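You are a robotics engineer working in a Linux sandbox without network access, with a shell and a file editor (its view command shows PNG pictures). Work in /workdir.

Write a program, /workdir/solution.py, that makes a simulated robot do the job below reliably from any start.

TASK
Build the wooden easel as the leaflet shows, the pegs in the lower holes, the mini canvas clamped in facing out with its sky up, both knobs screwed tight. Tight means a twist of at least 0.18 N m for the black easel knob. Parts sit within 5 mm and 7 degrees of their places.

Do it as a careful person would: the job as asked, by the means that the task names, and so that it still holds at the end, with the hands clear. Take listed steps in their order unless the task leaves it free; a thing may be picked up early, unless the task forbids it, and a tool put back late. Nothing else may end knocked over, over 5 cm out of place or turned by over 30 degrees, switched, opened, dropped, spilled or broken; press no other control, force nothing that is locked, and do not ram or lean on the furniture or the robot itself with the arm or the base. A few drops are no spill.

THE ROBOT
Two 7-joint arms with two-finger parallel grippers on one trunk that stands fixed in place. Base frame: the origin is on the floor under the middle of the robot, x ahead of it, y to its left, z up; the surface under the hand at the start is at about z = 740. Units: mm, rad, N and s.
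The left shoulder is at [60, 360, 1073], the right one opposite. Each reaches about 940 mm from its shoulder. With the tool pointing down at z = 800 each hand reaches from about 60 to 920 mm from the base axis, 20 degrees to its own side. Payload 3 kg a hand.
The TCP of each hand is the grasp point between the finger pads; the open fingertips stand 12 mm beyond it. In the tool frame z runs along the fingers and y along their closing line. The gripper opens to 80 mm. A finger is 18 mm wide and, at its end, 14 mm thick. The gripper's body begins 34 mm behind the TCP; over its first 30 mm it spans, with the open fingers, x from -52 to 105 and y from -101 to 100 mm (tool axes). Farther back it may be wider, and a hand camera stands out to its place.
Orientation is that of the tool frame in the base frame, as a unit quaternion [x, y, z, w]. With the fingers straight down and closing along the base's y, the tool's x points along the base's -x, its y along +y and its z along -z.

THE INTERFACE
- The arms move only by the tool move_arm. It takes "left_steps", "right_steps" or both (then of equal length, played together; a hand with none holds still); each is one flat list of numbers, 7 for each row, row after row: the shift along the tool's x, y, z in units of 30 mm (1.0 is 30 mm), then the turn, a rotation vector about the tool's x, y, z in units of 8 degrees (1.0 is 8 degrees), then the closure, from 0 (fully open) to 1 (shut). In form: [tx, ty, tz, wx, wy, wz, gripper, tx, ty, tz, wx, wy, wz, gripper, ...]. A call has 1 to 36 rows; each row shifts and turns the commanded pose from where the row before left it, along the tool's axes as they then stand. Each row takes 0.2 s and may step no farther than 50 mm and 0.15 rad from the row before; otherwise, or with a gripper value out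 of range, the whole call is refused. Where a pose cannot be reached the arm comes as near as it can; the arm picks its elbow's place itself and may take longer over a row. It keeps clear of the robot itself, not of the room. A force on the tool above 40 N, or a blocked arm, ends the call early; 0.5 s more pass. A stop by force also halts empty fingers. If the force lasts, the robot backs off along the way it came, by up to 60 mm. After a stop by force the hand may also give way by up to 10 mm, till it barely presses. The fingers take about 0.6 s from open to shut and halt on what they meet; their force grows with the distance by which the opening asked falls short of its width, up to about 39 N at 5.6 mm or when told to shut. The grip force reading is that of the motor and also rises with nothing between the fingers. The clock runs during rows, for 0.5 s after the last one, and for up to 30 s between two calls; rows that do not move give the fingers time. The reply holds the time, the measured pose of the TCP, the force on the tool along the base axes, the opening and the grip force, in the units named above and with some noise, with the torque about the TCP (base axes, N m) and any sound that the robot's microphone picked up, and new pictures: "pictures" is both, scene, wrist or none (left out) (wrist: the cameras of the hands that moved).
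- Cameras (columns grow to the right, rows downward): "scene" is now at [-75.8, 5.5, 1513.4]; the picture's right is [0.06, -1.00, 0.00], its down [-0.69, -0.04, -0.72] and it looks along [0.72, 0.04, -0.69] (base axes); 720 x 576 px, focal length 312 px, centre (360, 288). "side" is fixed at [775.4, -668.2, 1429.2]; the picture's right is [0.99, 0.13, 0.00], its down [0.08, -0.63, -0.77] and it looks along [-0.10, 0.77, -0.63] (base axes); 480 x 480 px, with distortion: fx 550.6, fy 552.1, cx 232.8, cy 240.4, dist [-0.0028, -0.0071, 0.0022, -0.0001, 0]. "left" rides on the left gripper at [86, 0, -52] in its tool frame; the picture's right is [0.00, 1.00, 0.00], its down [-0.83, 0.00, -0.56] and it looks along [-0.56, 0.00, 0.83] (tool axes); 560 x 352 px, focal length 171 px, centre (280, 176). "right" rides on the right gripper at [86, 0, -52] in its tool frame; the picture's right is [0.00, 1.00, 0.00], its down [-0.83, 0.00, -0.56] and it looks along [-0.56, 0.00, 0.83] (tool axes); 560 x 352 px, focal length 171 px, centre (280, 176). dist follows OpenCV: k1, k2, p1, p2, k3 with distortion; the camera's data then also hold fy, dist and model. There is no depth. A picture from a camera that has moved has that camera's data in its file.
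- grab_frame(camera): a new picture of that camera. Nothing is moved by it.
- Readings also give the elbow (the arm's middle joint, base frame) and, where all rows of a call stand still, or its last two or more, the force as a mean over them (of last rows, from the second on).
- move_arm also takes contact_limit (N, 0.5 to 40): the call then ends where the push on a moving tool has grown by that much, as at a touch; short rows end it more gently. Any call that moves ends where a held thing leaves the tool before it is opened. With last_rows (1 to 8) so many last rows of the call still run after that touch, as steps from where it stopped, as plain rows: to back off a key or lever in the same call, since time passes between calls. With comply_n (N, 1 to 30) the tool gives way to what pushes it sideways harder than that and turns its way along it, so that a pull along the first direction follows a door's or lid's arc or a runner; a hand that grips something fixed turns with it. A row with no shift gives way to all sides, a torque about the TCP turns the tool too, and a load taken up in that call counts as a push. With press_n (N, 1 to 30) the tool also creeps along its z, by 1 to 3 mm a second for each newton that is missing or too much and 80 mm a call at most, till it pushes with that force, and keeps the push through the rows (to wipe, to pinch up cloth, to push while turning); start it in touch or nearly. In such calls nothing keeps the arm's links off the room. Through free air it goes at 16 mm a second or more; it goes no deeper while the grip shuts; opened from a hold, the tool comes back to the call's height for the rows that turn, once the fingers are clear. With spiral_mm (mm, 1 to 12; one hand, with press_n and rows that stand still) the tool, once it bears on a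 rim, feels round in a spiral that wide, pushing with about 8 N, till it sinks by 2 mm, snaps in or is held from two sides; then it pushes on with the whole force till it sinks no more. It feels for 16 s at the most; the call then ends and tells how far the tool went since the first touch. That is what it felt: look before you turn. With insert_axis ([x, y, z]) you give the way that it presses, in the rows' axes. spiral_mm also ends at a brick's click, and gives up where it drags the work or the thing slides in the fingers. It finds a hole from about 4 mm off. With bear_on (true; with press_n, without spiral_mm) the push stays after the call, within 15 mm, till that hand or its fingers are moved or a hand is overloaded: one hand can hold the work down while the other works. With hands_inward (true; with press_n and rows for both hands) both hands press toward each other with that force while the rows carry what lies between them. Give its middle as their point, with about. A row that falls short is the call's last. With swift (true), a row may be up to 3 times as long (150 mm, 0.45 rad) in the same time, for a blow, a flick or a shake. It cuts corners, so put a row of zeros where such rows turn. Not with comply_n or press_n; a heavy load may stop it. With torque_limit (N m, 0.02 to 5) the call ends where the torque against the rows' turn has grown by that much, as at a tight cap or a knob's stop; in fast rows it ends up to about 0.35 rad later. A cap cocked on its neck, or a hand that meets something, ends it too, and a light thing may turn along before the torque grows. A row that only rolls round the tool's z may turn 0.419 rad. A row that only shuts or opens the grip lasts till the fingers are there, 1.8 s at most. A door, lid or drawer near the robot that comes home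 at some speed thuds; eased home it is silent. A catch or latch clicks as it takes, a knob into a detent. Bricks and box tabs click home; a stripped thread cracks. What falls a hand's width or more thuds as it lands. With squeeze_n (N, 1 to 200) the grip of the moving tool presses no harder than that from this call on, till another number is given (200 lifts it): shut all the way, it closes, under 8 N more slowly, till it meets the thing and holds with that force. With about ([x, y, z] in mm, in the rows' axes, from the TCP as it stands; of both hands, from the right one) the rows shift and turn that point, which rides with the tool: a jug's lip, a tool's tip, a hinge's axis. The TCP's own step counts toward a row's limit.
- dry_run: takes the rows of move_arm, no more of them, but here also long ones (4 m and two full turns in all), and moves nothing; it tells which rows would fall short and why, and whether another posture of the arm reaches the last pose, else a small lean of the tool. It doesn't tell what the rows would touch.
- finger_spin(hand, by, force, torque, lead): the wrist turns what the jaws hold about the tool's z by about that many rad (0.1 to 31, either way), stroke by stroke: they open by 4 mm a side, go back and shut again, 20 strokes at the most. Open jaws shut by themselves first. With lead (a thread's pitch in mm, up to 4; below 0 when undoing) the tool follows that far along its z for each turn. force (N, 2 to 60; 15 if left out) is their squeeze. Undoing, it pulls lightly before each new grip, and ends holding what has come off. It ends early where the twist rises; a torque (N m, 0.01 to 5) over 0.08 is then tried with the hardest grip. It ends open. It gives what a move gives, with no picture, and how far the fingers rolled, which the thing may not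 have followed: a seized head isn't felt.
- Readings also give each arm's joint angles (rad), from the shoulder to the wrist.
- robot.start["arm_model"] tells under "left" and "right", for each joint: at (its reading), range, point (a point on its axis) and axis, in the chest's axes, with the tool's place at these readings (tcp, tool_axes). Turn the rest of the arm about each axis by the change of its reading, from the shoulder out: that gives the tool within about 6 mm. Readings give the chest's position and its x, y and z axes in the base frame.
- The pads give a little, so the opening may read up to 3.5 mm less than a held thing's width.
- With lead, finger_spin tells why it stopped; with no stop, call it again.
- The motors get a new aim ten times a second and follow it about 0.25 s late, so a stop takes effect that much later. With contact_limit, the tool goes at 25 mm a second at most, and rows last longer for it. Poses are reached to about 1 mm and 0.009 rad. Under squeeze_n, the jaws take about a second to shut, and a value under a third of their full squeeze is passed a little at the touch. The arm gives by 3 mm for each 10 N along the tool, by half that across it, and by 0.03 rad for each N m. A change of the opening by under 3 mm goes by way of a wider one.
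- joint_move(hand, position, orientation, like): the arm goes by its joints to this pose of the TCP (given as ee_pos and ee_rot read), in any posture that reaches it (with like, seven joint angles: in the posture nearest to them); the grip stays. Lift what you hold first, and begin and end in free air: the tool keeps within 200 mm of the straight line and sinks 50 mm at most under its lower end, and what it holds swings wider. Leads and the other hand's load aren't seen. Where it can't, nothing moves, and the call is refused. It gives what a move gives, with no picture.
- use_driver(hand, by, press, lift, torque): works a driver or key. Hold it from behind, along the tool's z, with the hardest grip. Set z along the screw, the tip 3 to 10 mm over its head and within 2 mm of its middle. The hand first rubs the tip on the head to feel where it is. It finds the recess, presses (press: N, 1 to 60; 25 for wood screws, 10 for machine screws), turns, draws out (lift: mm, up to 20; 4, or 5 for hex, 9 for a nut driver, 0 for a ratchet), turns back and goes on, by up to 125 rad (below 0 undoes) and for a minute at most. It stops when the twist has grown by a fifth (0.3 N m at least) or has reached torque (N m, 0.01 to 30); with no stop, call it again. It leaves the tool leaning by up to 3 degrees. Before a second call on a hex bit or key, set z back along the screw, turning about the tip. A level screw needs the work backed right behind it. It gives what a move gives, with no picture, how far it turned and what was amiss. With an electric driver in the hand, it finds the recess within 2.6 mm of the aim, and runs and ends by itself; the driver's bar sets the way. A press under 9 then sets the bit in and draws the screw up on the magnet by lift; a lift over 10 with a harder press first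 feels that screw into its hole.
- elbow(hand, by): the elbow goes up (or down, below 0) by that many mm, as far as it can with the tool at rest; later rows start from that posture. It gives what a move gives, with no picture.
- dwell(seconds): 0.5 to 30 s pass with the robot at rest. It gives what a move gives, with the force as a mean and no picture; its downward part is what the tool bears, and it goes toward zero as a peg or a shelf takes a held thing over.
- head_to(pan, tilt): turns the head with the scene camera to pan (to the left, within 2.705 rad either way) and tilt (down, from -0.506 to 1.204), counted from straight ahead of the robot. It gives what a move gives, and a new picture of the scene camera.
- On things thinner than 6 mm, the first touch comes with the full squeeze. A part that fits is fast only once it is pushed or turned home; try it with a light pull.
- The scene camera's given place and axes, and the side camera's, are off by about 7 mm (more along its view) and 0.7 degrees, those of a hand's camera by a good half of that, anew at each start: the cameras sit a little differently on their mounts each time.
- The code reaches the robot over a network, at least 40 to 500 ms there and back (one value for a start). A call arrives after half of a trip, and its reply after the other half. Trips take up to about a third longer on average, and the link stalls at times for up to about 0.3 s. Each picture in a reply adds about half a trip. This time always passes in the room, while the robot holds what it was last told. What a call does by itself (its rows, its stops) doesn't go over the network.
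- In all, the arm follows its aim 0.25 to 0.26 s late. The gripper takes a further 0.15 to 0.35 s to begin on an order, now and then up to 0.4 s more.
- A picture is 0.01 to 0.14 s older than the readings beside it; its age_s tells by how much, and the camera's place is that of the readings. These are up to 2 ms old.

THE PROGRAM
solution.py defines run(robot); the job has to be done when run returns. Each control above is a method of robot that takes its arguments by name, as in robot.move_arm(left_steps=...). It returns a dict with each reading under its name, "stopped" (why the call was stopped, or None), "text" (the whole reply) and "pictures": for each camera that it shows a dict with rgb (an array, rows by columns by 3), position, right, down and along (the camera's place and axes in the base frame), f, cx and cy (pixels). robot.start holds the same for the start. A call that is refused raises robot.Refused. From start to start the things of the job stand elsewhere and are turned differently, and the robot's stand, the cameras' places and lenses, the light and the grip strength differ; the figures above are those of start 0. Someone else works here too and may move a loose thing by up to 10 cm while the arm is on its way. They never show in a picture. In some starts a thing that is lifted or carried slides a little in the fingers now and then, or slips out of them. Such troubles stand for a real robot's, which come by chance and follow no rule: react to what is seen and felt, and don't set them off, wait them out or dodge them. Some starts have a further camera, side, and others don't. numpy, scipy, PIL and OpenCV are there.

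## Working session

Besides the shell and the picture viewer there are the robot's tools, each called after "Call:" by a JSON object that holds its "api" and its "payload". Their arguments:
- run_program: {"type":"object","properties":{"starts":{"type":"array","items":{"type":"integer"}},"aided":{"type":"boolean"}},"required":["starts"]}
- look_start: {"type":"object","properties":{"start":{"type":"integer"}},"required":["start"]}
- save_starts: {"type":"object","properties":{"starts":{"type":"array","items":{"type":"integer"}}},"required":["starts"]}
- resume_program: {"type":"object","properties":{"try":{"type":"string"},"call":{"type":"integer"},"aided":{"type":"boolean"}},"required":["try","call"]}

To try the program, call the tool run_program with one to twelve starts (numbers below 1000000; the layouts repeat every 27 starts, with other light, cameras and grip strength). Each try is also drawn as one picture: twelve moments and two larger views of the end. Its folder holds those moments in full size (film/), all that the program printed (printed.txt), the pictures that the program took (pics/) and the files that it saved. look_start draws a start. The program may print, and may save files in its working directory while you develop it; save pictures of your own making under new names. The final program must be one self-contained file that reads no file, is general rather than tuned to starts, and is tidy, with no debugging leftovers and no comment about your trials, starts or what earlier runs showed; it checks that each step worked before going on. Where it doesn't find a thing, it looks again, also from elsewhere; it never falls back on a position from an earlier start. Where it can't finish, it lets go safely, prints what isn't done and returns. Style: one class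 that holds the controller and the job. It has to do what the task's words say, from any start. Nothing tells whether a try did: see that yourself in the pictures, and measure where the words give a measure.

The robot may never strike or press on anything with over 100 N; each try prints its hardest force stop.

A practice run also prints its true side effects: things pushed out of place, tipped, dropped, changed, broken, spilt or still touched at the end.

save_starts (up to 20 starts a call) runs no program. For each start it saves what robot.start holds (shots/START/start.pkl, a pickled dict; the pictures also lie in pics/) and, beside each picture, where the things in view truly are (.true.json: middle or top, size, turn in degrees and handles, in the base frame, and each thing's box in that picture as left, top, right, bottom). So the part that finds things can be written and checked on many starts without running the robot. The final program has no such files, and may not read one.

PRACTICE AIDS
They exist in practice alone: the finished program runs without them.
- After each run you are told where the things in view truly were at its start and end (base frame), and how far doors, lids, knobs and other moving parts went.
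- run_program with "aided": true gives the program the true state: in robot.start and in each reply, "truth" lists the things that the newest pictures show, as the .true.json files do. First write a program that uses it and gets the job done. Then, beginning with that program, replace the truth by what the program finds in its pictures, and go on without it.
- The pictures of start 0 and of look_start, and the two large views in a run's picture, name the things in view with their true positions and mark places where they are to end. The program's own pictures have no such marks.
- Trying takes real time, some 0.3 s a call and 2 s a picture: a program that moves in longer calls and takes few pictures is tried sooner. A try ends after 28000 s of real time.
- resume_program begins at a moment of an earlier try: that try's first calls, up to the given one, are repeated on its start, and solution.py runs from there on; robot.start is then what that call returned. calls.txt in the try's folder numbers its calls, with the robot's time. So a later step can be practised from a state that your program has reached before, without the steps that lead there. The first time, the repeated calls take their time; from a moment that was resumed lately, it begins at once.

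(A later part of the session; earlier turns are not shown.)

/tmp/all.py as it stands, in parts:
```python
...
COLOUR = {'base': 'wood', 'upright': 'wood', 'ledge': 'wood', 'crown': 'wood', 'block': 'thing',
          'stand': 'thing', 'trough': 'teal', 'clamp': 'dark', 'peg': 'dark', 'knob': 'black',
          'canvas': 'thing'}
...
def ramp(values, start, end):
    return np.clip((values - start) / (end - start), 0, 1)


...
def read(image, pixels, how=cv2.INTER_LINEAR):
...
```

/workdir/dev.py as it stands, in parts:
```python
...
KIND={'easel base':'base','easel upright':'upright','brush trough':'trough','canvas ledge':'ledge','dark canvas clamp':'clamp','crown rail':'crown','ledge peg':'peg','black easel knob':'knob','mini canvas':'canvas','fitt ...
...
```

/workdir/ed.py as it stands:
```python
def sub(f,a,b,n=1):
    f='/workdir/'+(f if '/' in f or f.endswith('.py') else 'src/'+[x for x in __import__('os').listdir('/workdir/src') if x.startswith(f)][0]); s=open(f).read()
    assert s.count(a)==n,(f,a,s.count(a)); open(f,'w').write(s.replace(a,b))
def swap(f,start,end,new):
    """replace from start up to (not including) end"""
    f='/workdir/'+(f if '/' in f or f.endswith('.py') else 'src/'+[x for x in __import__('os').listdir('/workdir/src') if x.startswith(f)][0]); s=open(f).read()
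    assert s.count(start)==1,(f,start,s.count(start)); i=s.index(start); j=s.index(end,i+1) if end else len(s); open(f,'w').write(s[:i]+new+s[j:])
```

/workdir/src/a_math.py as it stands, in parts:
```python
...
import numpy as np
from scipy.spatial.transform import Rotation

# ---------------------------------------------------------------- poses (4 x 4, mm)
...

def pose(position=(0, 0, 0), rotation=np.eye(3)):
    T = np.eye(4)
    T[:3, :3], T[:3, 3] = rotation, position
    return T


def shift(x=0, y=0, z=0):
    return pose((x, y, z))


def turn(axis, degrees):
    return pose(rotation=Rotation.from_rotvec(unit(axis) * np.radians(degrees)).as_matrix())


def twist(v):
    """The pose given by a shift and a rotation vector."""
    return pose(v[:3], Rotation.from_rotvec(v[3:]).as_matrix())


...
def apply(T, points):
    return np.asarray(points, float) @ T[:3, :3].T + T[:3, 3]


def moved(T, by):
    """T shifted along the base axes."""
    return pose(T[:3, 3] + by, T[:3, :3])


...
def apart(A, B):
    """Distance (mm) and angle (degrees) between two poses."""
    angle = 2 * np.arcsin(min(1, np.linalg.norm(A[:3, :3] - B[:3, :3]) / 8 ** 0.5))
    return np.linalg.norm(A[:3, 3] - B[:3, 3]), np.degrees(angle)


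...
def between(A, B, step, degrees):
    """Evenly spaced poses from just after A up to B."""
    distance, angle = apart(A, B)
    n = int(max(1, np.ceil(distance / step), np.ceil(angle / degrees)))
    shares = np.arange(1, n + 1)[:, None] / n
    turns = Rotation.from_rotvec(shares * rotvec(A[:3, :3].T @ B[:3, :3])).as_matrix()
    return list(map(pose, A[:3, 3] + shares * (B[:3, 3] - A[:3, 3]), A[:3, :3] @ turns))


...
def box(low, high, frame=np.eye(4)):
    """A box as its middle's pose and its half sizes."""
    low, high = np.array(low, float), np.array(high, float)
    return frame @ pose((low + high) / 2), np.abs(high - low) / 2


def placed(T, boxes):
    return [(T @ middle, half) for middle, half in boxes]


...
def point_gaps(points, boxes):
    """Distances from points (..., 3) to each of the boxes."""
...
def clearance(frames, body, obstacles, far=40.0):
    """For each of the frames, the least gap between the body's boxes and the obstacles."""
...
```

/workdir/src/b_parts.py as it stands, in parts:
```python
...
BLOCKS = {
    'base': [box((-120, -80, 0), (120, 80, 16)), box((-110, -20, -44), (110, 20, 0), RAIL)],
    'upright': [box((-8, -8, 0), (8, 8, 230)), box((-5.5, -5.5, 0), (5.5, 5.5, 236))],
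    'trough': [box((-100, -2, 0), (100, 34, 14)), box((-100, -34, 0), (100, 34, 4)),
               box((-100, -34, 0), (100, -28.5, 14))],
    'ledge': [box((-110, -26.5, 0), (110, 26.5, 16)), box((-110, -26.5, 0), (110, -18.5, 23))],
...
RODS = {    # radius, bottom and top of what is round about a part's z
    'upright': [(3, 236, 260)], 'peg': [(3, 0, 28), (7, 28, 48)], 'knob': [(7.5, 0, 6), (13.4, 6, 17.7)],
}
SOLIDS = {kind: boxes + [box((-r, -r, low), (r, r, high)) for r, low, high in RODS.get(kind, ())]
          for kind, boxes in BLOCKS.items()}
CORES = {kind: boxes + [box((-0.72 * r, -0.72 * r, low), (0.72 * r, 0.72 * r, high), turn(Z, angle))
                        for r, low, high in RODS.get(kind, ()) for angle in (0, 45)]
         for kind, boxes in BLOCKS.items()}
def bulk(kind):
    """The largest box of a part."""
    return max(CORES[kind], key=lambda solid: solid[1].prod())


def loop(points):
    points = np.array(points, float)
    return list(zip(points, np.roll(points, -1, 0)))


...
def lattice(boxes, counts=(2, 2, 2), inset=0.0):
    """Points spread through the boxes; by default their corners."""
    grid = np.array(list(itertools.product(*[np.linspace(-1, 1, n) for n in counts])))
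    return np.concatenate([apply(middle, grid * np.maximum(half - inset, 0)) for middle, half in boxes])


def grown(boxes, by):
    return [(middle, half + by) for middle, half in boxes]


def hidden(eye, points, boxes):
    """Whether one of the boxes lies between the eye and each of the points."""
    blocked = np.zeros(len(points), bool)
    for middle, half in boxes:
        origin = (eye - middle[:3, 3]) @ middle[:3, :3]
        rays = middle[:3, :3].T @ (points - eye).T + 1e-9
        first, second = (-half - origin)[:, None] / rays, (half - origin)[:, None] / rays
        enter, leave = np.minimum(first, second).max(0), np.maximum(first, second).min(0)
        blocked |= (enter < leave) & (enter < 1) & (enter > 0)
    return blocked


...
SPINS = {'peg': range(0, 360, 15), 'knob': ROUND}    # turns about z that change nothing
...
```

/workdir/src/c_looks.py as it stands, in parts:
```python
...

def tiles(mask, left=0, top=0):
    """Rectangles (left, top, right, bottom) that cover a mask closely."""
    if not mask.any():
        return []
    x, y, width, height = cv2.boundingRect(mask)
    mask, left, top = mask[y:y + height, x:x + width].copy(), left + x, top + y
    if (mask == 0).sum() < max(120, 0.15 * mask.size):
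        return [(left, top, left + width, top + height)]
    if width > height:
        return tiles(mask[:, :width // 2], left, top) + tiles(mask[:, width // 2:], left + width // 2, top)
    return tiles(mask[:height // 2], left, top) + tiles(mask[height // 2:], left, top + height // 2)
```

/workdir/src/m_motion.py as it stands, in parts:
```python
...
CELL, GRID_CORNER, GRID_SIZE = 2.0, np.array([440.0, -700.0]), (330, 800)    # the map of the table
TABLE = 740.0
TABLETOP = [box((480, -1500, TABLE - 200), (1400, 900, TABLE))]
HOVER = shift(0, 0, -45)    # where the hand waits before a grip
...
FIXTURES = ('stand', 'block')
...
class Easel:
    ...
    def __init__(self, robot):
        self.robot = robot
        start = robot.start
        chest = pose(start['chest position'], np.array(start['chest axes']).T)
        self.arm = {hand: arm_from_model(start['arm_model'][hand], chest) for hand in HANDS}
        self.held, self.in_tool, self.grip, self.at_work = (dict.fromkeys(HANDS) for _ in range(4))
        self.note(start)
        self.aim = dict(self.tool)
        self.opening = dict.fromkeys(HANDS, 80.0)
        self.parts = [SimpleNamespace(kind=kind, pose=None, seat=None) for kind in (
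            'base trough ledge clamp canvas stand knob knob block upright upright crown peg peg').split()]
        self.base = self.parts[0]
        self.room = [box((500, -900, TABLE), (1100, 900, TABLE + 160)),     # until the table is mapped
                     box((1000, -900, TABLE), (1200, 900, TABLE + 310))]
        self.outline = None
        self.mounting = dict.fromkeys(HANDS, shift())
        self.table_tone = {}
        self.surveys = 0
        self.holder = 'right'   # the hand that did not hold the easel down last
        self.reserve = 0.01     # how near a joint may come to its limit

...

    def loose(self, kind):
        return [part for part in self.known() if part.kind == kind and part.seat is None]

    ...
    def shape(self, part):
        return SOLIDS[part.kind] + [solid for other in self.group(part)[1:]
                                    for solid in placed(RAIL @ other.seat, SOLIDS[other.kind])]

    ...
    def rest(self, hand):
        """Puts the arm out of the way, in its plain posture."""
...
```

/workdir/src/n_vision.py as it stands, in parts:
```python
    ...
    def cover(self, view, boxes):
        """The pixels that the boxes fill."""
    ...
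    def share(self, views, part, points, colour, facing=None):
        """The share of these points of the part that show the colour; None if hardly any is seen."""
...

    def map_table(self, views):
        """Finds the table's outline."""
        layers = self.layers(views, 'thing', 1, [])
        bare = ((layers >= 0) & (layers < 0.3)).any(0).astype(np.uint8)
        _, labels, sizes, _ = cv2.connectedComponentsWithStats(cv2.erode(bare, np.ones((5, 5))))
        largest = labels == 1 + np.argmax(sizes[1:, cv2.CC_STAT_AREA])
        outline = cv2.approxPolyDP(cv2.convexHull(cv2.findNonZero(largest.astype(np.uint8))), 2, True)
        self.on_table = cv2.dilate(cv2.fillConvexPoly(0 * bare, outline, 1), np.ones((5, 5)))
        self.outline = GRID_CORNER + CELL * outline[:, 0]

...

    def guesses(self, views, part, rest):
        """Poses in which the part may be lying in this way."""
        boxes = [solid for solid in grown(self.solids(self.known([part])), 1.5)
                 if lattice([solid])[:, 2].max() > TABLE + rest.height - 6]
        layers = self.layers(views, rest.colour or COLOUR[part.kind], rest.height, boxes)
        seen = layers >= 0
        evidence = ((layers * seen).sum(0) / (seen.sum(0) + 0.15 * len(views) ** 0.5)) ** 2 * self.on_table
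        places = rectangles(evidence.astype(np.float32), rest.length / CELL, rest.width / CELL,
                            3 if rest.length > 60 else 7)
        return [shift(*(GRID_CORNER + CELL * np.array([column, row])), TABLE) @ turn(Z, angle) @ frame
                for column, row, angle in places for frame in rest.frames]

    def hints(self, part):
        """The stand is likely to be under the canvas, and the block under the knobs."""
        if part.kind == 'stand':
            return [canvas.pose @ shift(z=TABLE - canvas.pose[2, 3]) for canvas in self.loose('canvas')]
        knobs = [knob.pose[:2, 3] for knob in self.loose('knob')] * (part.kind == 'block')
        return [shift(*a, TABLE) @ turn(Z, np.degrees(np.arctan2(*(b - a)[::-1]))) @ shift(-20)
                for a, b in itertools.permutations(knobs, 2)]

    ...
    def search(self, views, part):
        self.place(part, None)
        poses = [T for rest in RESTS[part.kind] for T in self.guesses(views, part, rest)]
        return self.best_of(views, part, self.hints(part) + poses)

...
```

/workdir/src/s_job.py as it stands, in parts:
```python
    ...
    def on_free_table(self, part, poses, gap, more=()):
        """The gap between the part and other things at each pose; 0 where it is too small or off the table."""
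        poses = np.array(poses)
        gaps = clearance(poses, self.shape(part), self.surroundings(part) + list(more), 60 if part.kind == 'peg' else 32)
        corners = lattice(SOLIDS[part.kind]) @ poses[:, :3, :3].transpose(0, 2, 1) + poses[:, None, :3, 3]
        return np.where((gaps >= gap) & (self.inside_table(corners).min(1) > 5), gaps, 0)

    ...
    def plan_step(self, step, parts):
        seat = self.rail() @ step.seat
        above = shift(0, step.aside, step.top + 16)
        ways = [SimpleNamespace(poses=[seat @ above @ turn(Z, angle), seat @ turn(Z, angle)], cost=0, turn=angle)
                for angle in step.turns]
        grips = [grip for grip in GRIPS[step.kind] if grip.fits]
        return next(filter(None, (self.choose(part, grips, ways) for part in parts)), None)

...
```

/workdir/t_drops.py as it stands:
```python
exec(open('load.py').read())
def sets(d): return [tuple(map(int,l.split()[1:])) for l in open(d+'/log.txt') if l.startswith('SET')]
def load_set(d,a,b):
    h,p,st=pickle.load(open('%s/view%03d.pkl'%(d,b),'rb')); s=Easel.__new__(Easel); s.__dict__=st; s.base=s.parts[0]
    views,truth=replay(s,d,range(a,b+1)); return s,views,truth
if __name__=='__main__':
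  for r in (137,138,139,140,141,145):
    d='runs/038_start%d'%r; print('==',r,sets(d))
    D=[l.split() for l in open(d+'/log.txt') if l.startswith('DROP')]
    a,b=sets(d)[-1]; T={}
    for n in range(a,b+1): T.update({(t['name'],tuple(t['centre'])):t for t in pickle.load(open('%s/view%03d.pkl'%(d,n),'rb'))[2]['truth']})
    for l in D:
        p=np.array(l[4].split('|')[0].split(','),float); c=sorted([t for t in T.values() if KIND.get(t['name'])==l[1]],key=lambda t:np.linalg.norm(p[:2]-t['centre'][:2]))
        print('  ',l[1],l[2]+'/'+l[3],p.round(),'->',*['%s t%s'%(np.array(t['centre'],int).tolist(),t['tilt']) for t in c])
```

```bash
cd /workdir; export OMP_NUM_THREADS=1 OPENBLAS_NUM_THREADS=1; python - <<'E'
from ed import *
sub('a_',"from scipy.spatial.transform import Rotation\n","from scipy.ndimage import map_coordinates\nfrom scipy.spatial.transform import Rotation\n")
sub('a_','''def moved(T, by):''','''def apply_all(poses, points):
    return points @ poses[:, :3, :3].transpose(0, 2, 1) + poses[:, None, :3, 3]


def moved(T, by):''')
sub('s_',"corners = lattice(SOLIDS[part.kind]) @ poses[:, :3, :3].transpose(0, 2, 1) + poses[:, None, :3, 3]","corners = apply_all(poses, lattice(SOLIDS[part.kind]))")
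sub('b_','''def loop(points):''','''def middle_of(kind, T):
    return (T @ bulk(kind)[0])[:3, 3]


def grounded(kind, T, floor):
    """T raised or lowered till the part stands at the height of the floor."""
    round_parts = [box((-r, 0, low), (r, 0, high), turn(Z, angle))
                   for r, low, high in RODS.get(kind, ()) for angle in range(0, 180, 15)]
    return moved(T, (floor - apply(T, lattice(BLOCKS[kind] + round_parts))[:, 2].min()) * Z)


def loop(points):''')
sub('c_','''def tiles(mask''','''def climb(poses, merit, size, rng):
    """Jostles the poses, ever more gently, and keeps those of the highest merit at each place."""
    merits = merit(poses)
    for count, stride in ((500, 8), (200, 4), (80, 2), (40, 1)):
        order = np.argsort(-merits)
        _, place = np.unique(poses[order, :2, 3] // 60, axis=0, return_inverse=True)
        rank = np.tril(place[:, None] == place).sum(1)
        keep = order[rank <= count // 8][:count]
        poses, merits = poses[keep], merits[keep]
        for _ in range(25):
            steps = stride * rng.normal(size=(len(poses), 6)) * (rng.random((len(poses), 6)) < 0.5)
            trials = poses.copy()
            trials[:, :3, 3] += steps[:, :3]
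            trials[:, :3, :3] = poses[:, :3, :3] @ Rotation.from_rotvec(steps[:, 3:] / size).as_matrix()
            gains = merit(trials) - merits
            poses[gains > 0], merits = trials[gains > 0], merits + np.maximum(gains, 0)
    best = []
    for i in np.argsort(-merits):
        if merits[i] > 0.5 * merits.max() and all(apart(poses[i], T)[0] > 25 for T in best):
            best.append(poses[i])
    return best


def tiles(mask''')
swap('n_',"    def map_table(self, views):","    def guesses(",'''    def footprint(self, boxes):
        """The cells of the grid that lie under the boxes."""
        mask = np.zeros(GRID_SIZE[::-1], np.uint8)
        for solid in boxes:
            cells = (lattice([solid])[:, :2] - GRID_CORNER) / CELL
            cv2.fillConvexPoly(mask, cv2.convexHull(cells.round().astype(np.int32)), 1)
        return mask

    def map_table(self, views):
        """Finds the table's outline."""
        layers = self.layers(views, 'thing', 1, [])
        bare = ((layers >= 0) & (layers < 0.3)).any(0).astype(np.uint8)
        _, labels, sizes, _ = cv2.connectedComponentsWithStats(cv2.erode(bare, np.ones((5, 5))))
        largest = labels == 1 + np.argmax(sizes[1:, cv2.CC_STAT_AREA])
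        outline = cv2.approxPolyDP(cv2.convexHull(cv2.findNonZero(largest.astype(np.uint8))), 2, True)
        self.on_table = cv2.dilate(cv2.fillConvexPoly(0 * bare, outline, 1), np.ones((5, 5)))
        self.outline = GRID_CORNER + CELL * outline[:, 0]

    def map_room(self, views):
        """Puts boxes round whatever else is on the table: where no view sees through to bare table."""
        known = grown(self.solids(self.known()), 5)
        left = self.outline[:, 1].max()
        self.room = [box((0, left, TABLE), (1400, left + 100, 1700))]     # a wall may stand at the table's end
        allowed = cv2.erode(self.on_table, np.ones((11, 11)), borderValue=1)
        allowed[:, GRID_SIZE[0] // 2:] = 1
        allowed &= 1 - self.footprint(grown(known, 8))
        for low, high in ((3, 25), (25, 55), (55, 95), (95, 160), (160, 230), (230, 300)):
            layers = self.layers(views, 'thing', low, known + grown(self.room[:1], 20))
            filled = (layers > 0.7).any(0) & ~((layers >= 0) & (layers < 0.3)).any(0) & (allowed > 0)
            filled = cv2.morphologyEx(filled.astype(np.uint8), cv2.MORPH_OPEN, np.ones((5, 5)))
            allowed &= cv2.erode(filled, np.ones((11, 11))) if low > 50 else cv2.dilate(filled, np.ones((31, 31)))
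            for tile in tiles(filled):
                near, far = GRID_CORNER + CELL * (np.reshape(tile, (2, 2)) - 0.5)
                self.room.append(box((*near, TABLE), (*far, TABLE + high)))
        if not self.missing():
            self.clutter = self.room

''')
sub('n_','''    def hints(self, part):''','''    def volume(self, views, part):
        """For each cell above the table: 1 where the part's colour fills it, -1 where not, 0 if it is hidden."""
        colour, solids, tops = COLOUR[part.kind], [], []
        for other in self.known([part]):
            alike = (self.share(views, other, lattice([bulk(other.kind)], (5, 3, 3), 2.5), colour) or 0) > 0.25
            for solid in grown(self.solids([other]), 1.5):
                solids.append(solid)
                tops.append(np.inf if alike else lattice([solid])[:, 2].max() - TABLE)
        free, volume = self.on_table > self.footprint(self.clutter), []
        for height in np.arange(0.5, 26) * LAYER:
            layers = self.layers(views, colour, height, list(itertools.compress(solids, np.array(tops) > height)))
            count = (layers >= 0).sum(0)
            filled = 2 * ramp(np.maximum(layers, 0).sum(0) / np.maximum(count, 1), 0.2, 0.9) ** 2 - 1
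            volume.append((np.where(free, filled, np.minimum(filled, 0)) * count / (count + 1)).astype(np.float32))
        return np.array(volume)

    def fallen_poses(self, views, part):
        """Poses, however tilted, in which the part fills the space that shows its colour."""
        rng, volume = np.random.default_rng(self.surveys), self.volume(views, part)
        origin, spacing = np.r_[GRID_CORNER, TABLE + LAYER / 2], np.array([CELL, CELL, LAYER])
        corners, others = lattice(SOLIDS[part.kind]), self.solids(self.known([part]), CORES)
        points = rng.uniform(corners.min(0), corners.max(0), (1000, 3))
        points = points[point_gaps(points, CORES[part.kind]).min(1) < 0][:150]
        middle, points = points.mean(0), points - points.mean(0)

        def merit(poses):
            at = apply_all(poses, points)
            filled = map_coordinates(volume, ((at - origin) / spacing).T[::-1], order=1, mode='nearest').T
            sunk = np.minimum(point_gaps(at[:, :50], others + TABLETOP).min(-1), 0)
            return filled.mean(1) + 0.7 * sunk.mean(1) - 0.002 * (poses[:, 2, 3] - TABLE)

        cells = np.argwhere(volume > 0.25)[:, ::-1]
        if not len(cells):
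            return []
        turns = (Rotation.from_rotvec(rng.uniform(0, np.pi / 2, (2400, 1)) * Z)
                 * Rotation.concatenate([Rotation.create_group('O')] * 100))
        places = origin + spacing * rng.choice(cells, 2400) - turns.apply(rng.choice(points, 2400))
        size = np.sqrt((points ** 2).sum(1).mean() - (points ** 2).mean(0))
        best = climb(np.array(list(map(pose, places, turns.as_matrix()))), merit, 1.5 * size, rng)
        return [T @ pose(-middle) for T in best[:3]]

    def hints(self, part):''')
sub('m_',"TABLE = 740.0\n","TABLE, LAYER = 740.0, 4.0   # the table's height, and the spacing of the map's layers above it\n")
sub('m_','''    def loose(self, kind):''','''    def missing(self):
        return [part for part in self.parts if part.pose is None and part.kind not in FIXTURES]

    def loose(self, kind):''')
sub('m_',"        self.outline = None\n","        self.clutter, self.outline = [], None\n")
E
cat > t_fall.py <<'E'
__name__='x'
exec(open('t_drops.py').read())
def cases(rs):
  for r in rs:
    d='runs/038_start%d'%r
    for a,b in sets(d):
        s,views,truth=load_set(d,a,b); s.clutter=s.room; yield r,a,s,views,truth
def describe(s,p,T,truth):
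    c=apply(T,[lattice(SOLIDS[p.kind]).min(0),lattice(SOLIDS[p.kind]).max(0)]).mean(0); ts=[t for t in truth if KIND.get(t['name'])==p.kind]
    if not ts: return '?'
    t=min(ts,key=lambda t:np.linalg.norm(c-t['centre'])); return '%s e%s t%.0f/%d'%(c.astype(int).tolist(),(c-t['centre']).round().astype(int).tolist(),np.degrees(np.arccos(np.clip(T[2,2],-1,1))),t['tilt'])
E
cat > t_x.py <<'E'
exec(open('t_fall.py').read())
for r,a,s,views,truth in cases(map(int,sys.argv[1:])):
    if a!=sets('runs/038_start%d'%r)[-1][0]: continue
    for p in sorted(s.missing(),key=lambda p:-bulk(p.kind)[1].prod()):
        t=time.time(); P=s.fallen_poses(views,p); print(r,a,p.kind,'%.1fs'%(time.time()-t),' | '.join(describe(s,p,T,truth) for T in P),flush=True)
        if P: p.pose=P[0]
E
(python t_x.py 137 138 139 > v/o1.txt 2>&1 &); python t_x.py 140 141 145 > v/o2.txt 2>&1; sleep 10; cat v/o1.txt v/o2.txt | cut -c1-190
```

```text
137 68 canvas 3.7s [715, 193, 754] e[35, 391, -20] t88/64 | [682, -202, 776] e[2, -4, 2] t118/64 | [678, -185, 797] e[-2, 13, 23] t81/64
137 68 ledge 3.1s [714, -788, 791] e[18, -1005, 41] t81/0 | [824, 709, 812] e[128, 493, 61] t76/0 | [697, -761, 786] e[0, -979, 35] t9/0
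137 68 clamp 2.7s [885, -795, 864] e[138, -979, 105] t83/21 | [885, -759, 866] e[139, -943, 107] t82/21 | [432, -620, 670] e[-314, -804, -90] t38/21
137 68 trough 3.9s [606, 361, 748] e[-1, -7, 1] t3/0 | [598, 342, 774] e[-9, -26, 27] t103/0
137 68 upright 3.4s [805, 709, 810] e[129, 191, 62] t87/90 | [835, 709, 802] e[159, 191, 54] t87/90 | [793, 708, 817] e[117, 190, 69] t103/90
137 68 crown 3.4s [897, 226, 749] e[0, -1, 4] t39/0 | [690, 457, 759] e[-207, 231, 13] t85/0 | [668, 484, 762] e[-229, 257, 16] t95/0
137 68 knob 4.7s [613, -313, 785] e[-1, -2, 4] t122/0 | [768, -177, 753] e[-1, -1, 4] t134/180 | [665, -551, 789] e[52, -240, 8] t113/0
137 68 knob 5.0s [768, -177, 753] e[0, -1, 3] t135/180 | [668, -552, 787] e[55, -240, 5] t127/0 | [650, -474, 812] e[37, -163, 30] t76/0
137 68 peg 4.0s [703, -412, 746] e[-2, 2, 0] t90/90 | [749, 247, 782] e[43, 662, 35] t117/90 | [724, -726, 754] e[18, -313, 7] t91/90
137 68 peg 4.4s [750, 248, 781] e[44, 663, 35] t118/90 | [723, -719, 754] e[18, -305, 8] t87/90 | [507, -483, 800] e[-198, -70, 54] t40/90
138 92 canvas 4.4s [732, 269, 750] e[77, 638, -32] t93/77 | [645, -371, 787] e[-10, -3, 4] t62/77 | [713, 294, 776] e[58, 664, -6] t59/77
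138 92 ledge 4.2s [769, 710, 806] e[65, 422, 55] t60/0 | [812, 705, 801] e[109, 418, 50] t103/0 | [845, 709, 791] e[142, 422, 41] t99/0
138 92 clamp 4.1s [762, 253, 778] e[1, -12, 27] t149/0 | [557, -639, 855] e[-205, -906, 105] t89/0 | [558, -660, 839] e[-203, -926, 89] t90/0
138 92 knob 4.2s [1111, 475, 795] e[436, 455, 24] t106/90 | [1120, -272, 799] e[505, 52, 15] t172/19 | [1118, -532, 799] e[503, -208, 16] t175/19
138 92 knob 4.6s [1119, -508, 799] e[504, -184, 15] t169/19 | [1104, -270, 799] e[488, 54, 16] t175/19 | [1105, -544, 799] e[490, -219, 15] t175/19
138 92 peg 5.1s [730, 215, 772] e[198, 285, 7] t87/90 | [734, 296, 772] e[201, 366, 7] t89/90 | [556, -690, 813] e[9, -484, 50] t72/0
138 92 peg 5.5s [733, 296, 771] e[200, 365, 7] t84/90 | [558, -629, 812] e[11, -423, 48] t77/0 | [557, -670, 810] e[11, -463, 47] t66/0
139 64 canvas 4.7s [737, -40, 763] e[2, -5, 4] t109/101 | [702, -40, 794] e[-33, -6, 35] t152/101 | [1159, 398, 813] e[425, 433, 54] t90/101
139 64 ledge 4.4s [705, 298, 752] e[-1, 3, 2] t3/0 | [703, 332, 748] e[-2, 38, -2] t177/0 | [812, 708, 811] e[106, 413, 60] t92/0
139 64 clamp 4.3s [803, 285, 751] e[0, 1, 1] t8/0
139 64 trough 4.2s [591, 266, 747] e[2, -6, 1] t177/0 | [587, 309, 748] e[-3, 38, 1] t177/0 | [595, 238, 747] e[6, -33, 1] t2/0
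139 64 upright 4.1s [650, 522, 748] e[-24, 1, 1] t90/90 | [731, -219, 749] e[2, -17, 2] t90/90 | [724, -176, 752] e[-5, 25, 5] t87/90
139 64 upright 4.3s [728, -195, 748] e[-1, 7, 0] t90/90 | [731, -221, 748] e[2, -20, 0] t90/90 | [803, 710, 809] e[129, 189, 61] t83/90
139 64 knob 4.2s [646, -323, 785] e[-1, 0, 3] t67/0 | [674, -363, 784] e[-1, 1, 2] t72/0 | [656, -474, 820] e[-19, -110, 39] t93/0
139 64 knob 4.5s [675, -365, 784] e[0, -1, 3] t117/0 | [652, -475, 821] e[-23, -111, 39] t113/0 | [599, -476, 818] e[-76, -113, 36] t118/0
139 64 peg 4.2s [773, -155, 747] e[1, 0, 1] t85/90 | [568, -381, 767] e[-1, -1, 3] t10/0 | [1130, 687, 793] e[358, 842, 46] t92/90
139 64 peg 4.3s [567, -382, 767] e[-2, -2, 3] t11/0 | [1120, 687, 794] e[348, 843, 47] t93/90 | [510, -423, 801] e[-60, -42, 38] t23/0
140 65 canvas 3.6s [737, -225, 782] e[-6, 1, 1] t69/84 | [839, 677, 803] e[97, 904, 23] t140/84 | [811, 678, 807] e[69, 905, 26] t38/84
140 65 ledge 3.3s [815, 692, 785] e[199, 702, -38] t148/9 | [872, 695, 785] e[256, 706, -38] t131/9 | [901, 690, 802] e[284, 701, -20] t39/9
140 65 clamp 3.1s [744, 165, 754] e[1, 1, 4] t175/0 | [753, 210, 766] e[11, 47, 15] t116/0
140 65 knob 3.3s [650, -359, 786] e[-2, -1, 4] t124/0 | [587, -344, 755] e[0, 0, 6] t64/0 | [1107, 502, 797] e[456, 862, 15] t173/0
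140 65 knob 3.3s [588, -344, 756] e[1, -1, 6] t68/0 | [1124, 502, 797] e[473, 861, 15] t175/0
140 65 peg 4.7s [782, -153, 771] e[194, -47, 6] t104/90 | [783, -181, 761] e[194, -76, -3] t146/90 | [583, -96, 774] e[-5, 9, 10] t137/90
140 65 peg 6.2s [788, -196, 770] e[200, -91, 5] t39/90 | [582, -98, 777] e[-6, 7, 13] t143/90 | [681, 670, 793] e[93, 776, 29] t55/90
141 66 canvas 4.5s [831, -184, 765] e[4, 3, -3] t108/97 | [808, -173, 799] e[-19, 15, 31] t158/97 | [703, -18, 796] e[-124, 170, 28] t160/97
141 66 ledge 3.2s [707, 280, 754] e[0, -3, 3] t20/0 | [709, 317, 748] e[2, 34, -3] t172/0 | [705, 243, 763] e[-3, -39, 12] t103/0
141 66 trough 3.4s [719, -20, 762] e[2, 4, 6] t153/18 | [710, -6, 781] e[-7, 17, 25] t100/18 | [723, -58, 765] e[6, -34, 9] t139/18
141 66 upright 4.3s [675, 503, 747] e[4, -1, -1] t89/90 | [824, 710, 802] e[150, 186, 55] t103/90 | [801, 707, 814] e[128, 182, 66] t97/90
141 66 crown 4.8s [812, 705, 806] e[157, 626, 36] t70/166 | [842, 711, 801] e[186, 632, 30] t91/166 | [839, 700, 833] e[184, 621, 62] t108/166
141 66 knob 4.4s [687, -371, 748] e[-1, 2, -2] t38/180 | [656, -480, 807] e[-31, -107, 58] t117/180 | [669, -549, 788] e[-19, -177, 39] t122/180
141 66 knob 4.7s [656, -480, 807] e[-32, -107, 58] t112/180 | [669, -549, 788] e[-19, -177, 39] t128/180 | [597, -481, 804] e[-91, -109, 55] t112/180
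141 66 peg 4.9s [664, -319, 744] e[0, 0, -3] t77/90 | [895, -225, 785] e[231, 93, 39] t108/90 | [1132, 687, 793] e[468, 1006, 47] t92/90
141 66 peg 6.0s [893, -224, 784] e[230, 94, 38] t104/90 | [1126, 683, 793] e[463, 1003, 47] t85/90 | [514, -452, 818] e[-149, -134, 71] t40/90
145 78 canvas 4.3s [732, -29, 767] e[6, -10, -3] t71/100 | [718, -6, 778] e[-8, 13, 8] t119/100 | [640, 306, 752] e[-86, 326, -17] t85/100
145 78 ledge 3.8s [678, 281, 755] e[2, -2, 5] t13/0 | [679, 309, 751] e[3, 27, 1] t2/0 | [874, 701, 782] e[199, 418, 32] t105/0
145 78 clamp 4.0s [766, 299, 753] e[2, -1, 2] t173/0
145 78 trough 4.0s [583, 304, 748] e[0, -3, 1] t2/0 | [579, 283, 753] e[-3, -24, 6] t3/0 | [589, 354, 749] e[7, 47, 3] t3/0
145 78 upright 4.7s [891, 704, 780] e[220, 184, 32] t93/90 | [703, -817, 776] e[-63, -691, 18] t90/95 | [901, 707, 783] e[229, 187, 35] t86/90
145 78 upright 4.6s [631, 516, 748] e[-41, -4, 1] t90/90 | [634, 517, 748] e[-37, -2, 1] t92/90 | [710, 518, 747] e[39, -1, 0] t89/90
145 78 crown 4.6s [831, 282, 750] e[0, 0, 4] t19/0 | [841, 702, 808] e[9, 421, 63] t25/0 | [880, 703, 804] e[49, 422, 59] t47/0
145 78 knob 4.2s [746, -253, 754] e[2, 1, 4] t114/0 | [1104, -387, 803] e[360, -132, 53] t171/0 | [1113, -421, 803] e[368, -167, 53] t174/0
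145 78 knob 4.4s [1133, -384, 803] e[389, -129, 53] t171/0 | [1108, -416, 803] e[364, -161, 53] t170/0 | [1128, -433, 803] e[383, -178, 53] t171/0
145 78 peg 4.1s [768, -84, 783] e[199, -33, 18] t106/90 | [669, 27, 776] e[99, 79, 12] t92/90 | [719, -501, 856] e[110, -252, 92] t165/0
145 78 peg 3.9s [667, 24, 777] e[98, 76, 12] t96/90 | [720, -497, 858] e[111, -247, 95] t145/0 | [573, -52, 766] e[4, -1, 1] t90/90
```

```bash
cd /workdir; export OMP_NUM_THREADS=1 OPENBLAS_NUM_THREADS=1; python - <<'E'
from ed import *
swap('c_',"def climb(","def tiles(",'''def climb(poses, merit, extent, rng):
    """Jostles the poses of a body, ever more gently, and tells the best at each of a few places."""
    merits = merit(poses)
    spread = np.r_[np.sqrt(extent / extent.mean()), 1 / np.sqrt(extent @ extent - extent ** 2)]
    for count, stride in ((500, 8), (200, 4), (100, 2), (50, 1)):
        order = np.argsort(-merits)
        _, place = np.unique(poses[order, :2, 3] // 60, axis=0, return_inverse=True)
        keep = order[np.tril(place[:, None] == place).sum(1) <= count // 5][:count]
        poses, merits = poses[keep], merits[keep]
        for _ in range(40):
            steps = stride * spread * rng.normal(size=(len(poses), 6)) * (rng.random((len(poses), 6)) < 0.5)
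            trials = poses @ twist(steps)
            gains = merit(trials) - merits
            poses[gains > 0], merits = trials[gains > 0], merits + np.maximum(gains, 0)
    best = []
    for T in poses[np.argsort(-merits)]:
        if all(apart(T, other)[0] > 25 for other in best):
            best.append(T)
    return best[:3]


''')
swap('a_',"def pose(","def shift(",'''def pose(position=(0, 0, 0), rotation=np.eye(3)):
    T = np.zeros(np.shape(rotation)[:-2] + (4, 4))
    T[..., :3, :3], T[..., :3, 3], T[..., 3, 3] = rotation, position, 1
    return T


''')
sub('a_',"return pose(v[:3], Rotation.from_rotvec(v[3:]).as_matrix())","return pose(v[..., :3], Rotation.from_rotvec(v[..., 3:]).as_matrix())")
sub('a_',"return list(map(pose, A[:3, 3] + shares * (B[:3, 3] - A[:3, 3]), A[:3, :3] @ turns))","return list(pose(A[:3, 3] + shares * (B[:3, 3] - A[:3, 3]), A[:3, :3] @ turns))")
swap('n_',"    def volume(","    def hints(",'''    def volume(self, views, part):
        """For each cell above the table: 1 where the part's colour fills it, -1 where not, 0 if it is hidden."""
        colour, alike, others = COLOUR[part.kind], grown(self.clutter, 3) + grown(self.room[:1], 20), []
        for other in self.known([part]):
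            share = self.share(views, other, lattice([bulk(other.kind)], (5, 3, 3), 2.5), colour) or 0
            (alike if share > 0.25 else others).extend(grown(self.solids([other]), 1.5))
        views = [copy.copy(view) for view in views]
        for view in views:
            view.colours = {colour: np.where(self.cover(view, alike), -1, view.colours[colour])}
        volume = []
        for height in np.arange(0.5, 26) * LAYER:
            layers = self.layers(views, colour, height, above(others, TABLE + height))
            count = (layers >= 0).sum(0)
            filled = 2 * ramp(np.maximum(layers, 0).sum(0) / np.maximum(count, 1), 0.2, 0.9) ** 2 - 1
            volume.append(np.where(self.on_table, filled * count / (count + 2), -1).astype(np.float32))
        return np.pad(volume, 1, constant_values=-1)

    def fallen_poses(self, views, part):
        """Poses, however tilted, in which the part rests on something and fills the space that shows its colour."""
        rng, volume, cores = np.random.default_rng(self.surveys), self.volume(views, part), CORES[part.kind]
        spacing = np.array([CELL, CELL, LAYER])
        origin = np.r_[GRID_CORNER, TABLE + LAYER / 2] - spacing
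        points = rng.uniform(lattice(cores).min(0), lattice(cores).max(0), (1000, 3))
        points = points[point_gaps(points, cores).min(1) < 0][:200]
        middle, others = points.mean(0), self.solids(self.known([part]), CORES) + TABLETOP
        points, cores = points - middle, placed(pose(-middle), cores)

        def merit(poses):
            cells = (apply_all(poses, points) - origin) / spacing
            filled = map_coordinates(volume, cells.T[::-1], order=1, mode='nearest').mean(0)
            return filled + 0.06 * clearance(poses, cores, others, 0) - 0.01 * (poses[:, 2, 3] - TABLE)

        cells = np.argwhere(volume > 0.2)[:, ::-1]
        if not len(cells):
            return []
        turns = (Rotation.from_rotvec(rng.uniform(0, np.pi / 2, (2400, 1)) * Z)
                 * Rotation.concatenate([Rotation.create_group('O')] * 100))
        seeds = pose(origin + spacing * rng.choice(cells, 2400) - turns.apply(rng.choice(points, 2400)), turns.as_matrix())
        return [T @ pose(-middle) for T in climb(seeds, merit, 1.7 * points.std(0), rng)]

''')
sub('n_','''        boxes = [solid for solid in grown(self.solids(self.known([part])), 1.5)
                 if lattice([solid])[:, 2].max() > TABLE + rest.height - 6]
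''','''        boxes = above(grown(self.solids(self.known([part])), 1.5), TABLE + rest.height - 6)
''')
sub('b_','''def hidden(eye''','''def above(boxes, height):
    """Those of the boxes that reach above the height."""
    return [(middle, half) for middle, half in boxes if middle[2, 3] + np.abs(middle[2, :3]) @ half > height]


def hidden(eye''')
sub('s_',"        above = shift(0, step.aside, step.top + 16)\n","        start = seat @ shift(0, step.aside, step.top + 16)\n")
sub('s_',"poses=[seat @ above @ turn(Z, angle), seat","poses=[start @ turn(Z, angle), seat")
E
cat > t_x.py <<'E'
exec(open('t_fall.py').read())
for r,a,s,views,truth in cases(map(int,sys.argv[1:])):
    if a!=sets('runs/038_start%d'%r)[-1][0]: continue
    for p in s.missing():
        if p.kind not in SPINS and s.search(views,p)<0.7: p.pose=None
    for p in sorted(s.missing(),key=lambda p:-bulk(p.kind)[1].prod()):
        t=time.time(); P=s.fallen_poses(views,p); print(r,a,p.kind,'%.1fs'%(time.time()-t),' | '.join(describe(s,p,T,truth) for T in P),flush=True)
        if P: p.pose=P[0]
E
(python t_x.py 137 138 139 > v/o1.txt 2>&1 &); python t_x.py 140 141 145 > v/o2.txt 2>&1; sleep 10; cat v/o1.txt v/o2.txt | cut -c1-150
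```

```text
137 68 canvas 3.9s [685, -198, 775] e[4, 0, 1] t116/64 | [678, -174, 788] e[-3, 23, 14] t110/64 | [719, 198, 765] e[39, 397, -9] t101/64
137 68 clamp 3.0s [747, 183, 762] e[1, 0, 2] t163/21 | [768, 242, 753] e[22, 59, -7] t179/21 | [734, 142, 766] e[-13, -42, 7] t138/21
137 68 upright 3.8s [679, 472, 759] e[0, -1, 1] t96/96 | [655, 496, 764] e[-21, -21, 16] t85/90 | [720, 429, 756] e[42, -44, -2] t95/96
137 68 knob 4.3s [611, -312, 786] e[-2, -1, 5] t140/0 | [773, -181, 752] e[4, -5, 3] t92/180 | [650, -260, 750] e[37, 52, -32] t179/0
137 68 knob 3.4s [773, -181, 753] e[5, -5, 4] t103/180 | [644, -265, 751] e[31, 46, -31] t176/0 | [734, -646, 750] e[121, -335, -32] t176/0
137 68 peg 3.6s [703, -411, 747] e[-3, 2, 1] t93/90 | [611, 549, 747] e[-95, 964, 1] t90/90 | [735, 220, 746] e[29, 635, 0] t87/90
137 68 peg 3.6s [610, 549, 748] e[-95, 964, 1] t91/90 | [670, 487, 746] e[-35, 902, 0] t86/90 | [739, 240, 746] e[34, 654, 0] t89/90
138 92 canvas 2.9s [651, -372, 779] e[-3, -4, -3] t75/77 | [655, -459, 754] e[1, -91, -28] t90/77 | [654, -427, 774] e[0, -58, -8] t73/77
138 92 knob 3.2s [676, 18, 771] e[1, -1, 1] t53/90 | [615, -412, 750] e[0, -88, -34] t179/19 | [658, -352, 750] e[43, -27, -34] t177/19
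138 92 knob 3.7s [623, -427, 750] e[7, -103, -33] t176/19 | [665, -348, 750] e[49, -23, -33] t177/19 | [725, -686, 751] e[110, -361, -32] t17/19
138 92 peg 4.5s [529, -69, 768] e[-4, -1, 4] t94/90 | [546, -209, 766] e[0, -2, 2] t4/0 | [542, 698, 746] e[9, 768, -19] t85/90
138 92 peg 4.5s [546, -209, 766] e[0, -2, 2] t4/0 | [595, -687, 746] e[49, -481, -18] t87/0 | [611, -672, 746] e[64, -466, -17] t87/0
139 64 canvas 4.1s [737, -37, 759] e[3, -3, 0] t101/101 | [743, -66, 758] e[9, -32, -1] t85/101 | [713, -40, 781] e[-21, -6, 21] t123/101
139 64 upright 5.0s [728, -197, 750] e[-2, 5, 2] t89/90 | [733, -232, 749] e[3, -30, 2] t90/90 | [723, -163, 750] e[-6, 38, 2] t90/90
139 64 knob 4.1s [647, -323, 785] e[0, 0, 3] t74/0 | [674, -363, 786] e[-1, 1, 4] t81/0 | [666, -575, 750] e[-9, -212, -32] t176/0
139 64 knob 3.7s [673, -363, 785] e[-2, 1, 3] t81/0 | [715, -662, 750] e[40, -299, -32] t178/0 | [685, -663, 750] e[9, -299, -32] t176/0
139 64 peg 4.9s [774, -154, 747] e[1, 1, 0] t89/90 | [568, -382, 765] e[-2, -1, 2] t10/0 | [549, 707, 746] e[-223, 863, -1] t86/90
139 64 peg 3.9s [568, -381, 765] e[-2, 0, 1] t5/0 | [560, 704, 746] e[-213, 859, -1] t86/90 | [592, -631, 746] e[23, -251, -18] t85/0
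140 65 canvas 3.7s [743, -220, 779] e[0, 5, -1] t83/84 | [713, -197, 781] e[-29, 29, 0] t64/84 | [719, -222, 781] e[-24, 4, 0] t89/84
140 65 ledge 4.4s [596, -588, 753] e[-21, -578, -70] t1/9 | [679, -570, 753] e[62, -561, -70] t1/9 | [678, -603, 756] e[62, -594, -67] t10/9
140 65 knob 3.0s [587, -345, 756] e[0, -1, 7] t143/0 | [649, -358, 784] e[-2, 0, 3] t157/0 | [697, -259, 753] e[45, 100, -28] t98/0
140 65 knob 3.2s [650, -359, 784] e[-1, 0, 3] t156/0 | [700, -257, 751] e[48, 101, -30] t162/0 | [690, -229, 750] e[39, 130, -31] t175/0
140 65 peg 3.4s [587, -101, 765] e[-2, 4, 1] t97/90 | [694, -222, 747] e[106, -116, -18] t86/90 | [684, -191, 746] e[96, -85, -18] t84/90
140 65 peg 3.3s [698, -212, 746] e[110, -107, -19] t85/90 | [599, 695, 746] e[10, 802, -19] t85/90 | [552, 702, 746] e[-37, 808, -19] t84/90
141 66 canvas 4.4s [848, -176, 749] e[21, 12, -19] t90/97 | [819, -172, 750] e[-9, 16, -19] t90/97 | [801, -138, 753] e[-26, 49, -15] t93/97
141 66 trough 3.6s [719, -25, 758] e[2, -2, 2] t19/18 | [726, 3, 757] e[8, 27, 1] t17/18 | [739, 21, 748] e[22, 46, -9] t1/18
141 66 crown 4.2s [654, 76, 762] e[-2, -2, -8] t179/166 | [729, -606, 747] e[73, -686, -23] t180/166 | [691, -609, 747] e[35, -689, -23] t179/166
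141 66 knob 4.2s [688, -371, 752] e[0, 1, 3] t155/180 | [619, -675, 750] e[-68, -302, 0] t178/180 | [682, -646, 750] e[-5, -274, 0] t178/180
141 66 knob 5.0s [677, -645, 750] e[-11, -273, 0] t180/180 | [722, -675, 750] e[34, -302, 0] t178/180 | [652, -633, 750] e[-35, -261, 0] t176/180
141 66 peg 5.0s [663, -319, 746] e[0, 0, 0] t84/90 | [842, -121, 765] e[178, 198, 18] t84/90 | [861, -139, 764] e[198, 179, 18] t84/90
141 66 peg 3.6s [841, -122, 765] e[178, 197, 18] t85/90 | [850, -131, 765] e[187, 188, 18] t84/90 | [879, -179, 768] e[216, 140, 21] t80/90
145 78 canvas 4.7s [733, -25, 762] e[7, -5, -8] t77/100 | [719, -17, 781] e[-7, 2, 11] t68/100 | [739, -57, 760] e[13, -37, -9] t100/100
145 78 upright 3.8s [868, -656, 749] e[102, -530, -8] t90/95 | [685, -590, 749] e[-82, -464, -9] t90/95 | [842, -676, 749] e[75, -550, -8] t90/95
145 78 knob 3.7s [745, -254, 753] e[1, 0, 4] t155/0 | [620, -371, 755] e[2, 1, 2] t109/90 | [724, -668, 753] e[105, -296, 0] t91/90
145 78 knob 3.6s [621, -370, 754] e[2, 2, 2] t59/90 | [727, -679, 751] e[109, -308, -1] t164/90 | [528, 694, 752] e[-216, 950, 3] t89/0
145 78 peg 3.5s [572, -52, 766] e[3, -1, 1] t89/90 | [785, -87, 767] e[215, -36, 3] t79/90 | [611, -249, 765] e[2, 0, 1] t2/0
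145 78 peg 3.8s [785, -86, 767] e[215, -36, 3] t76/90 | [611, -250, 765] e[3, 0, 1] t4/0 | [669, 32, 774] e[99, 84, 9] t90/90
```

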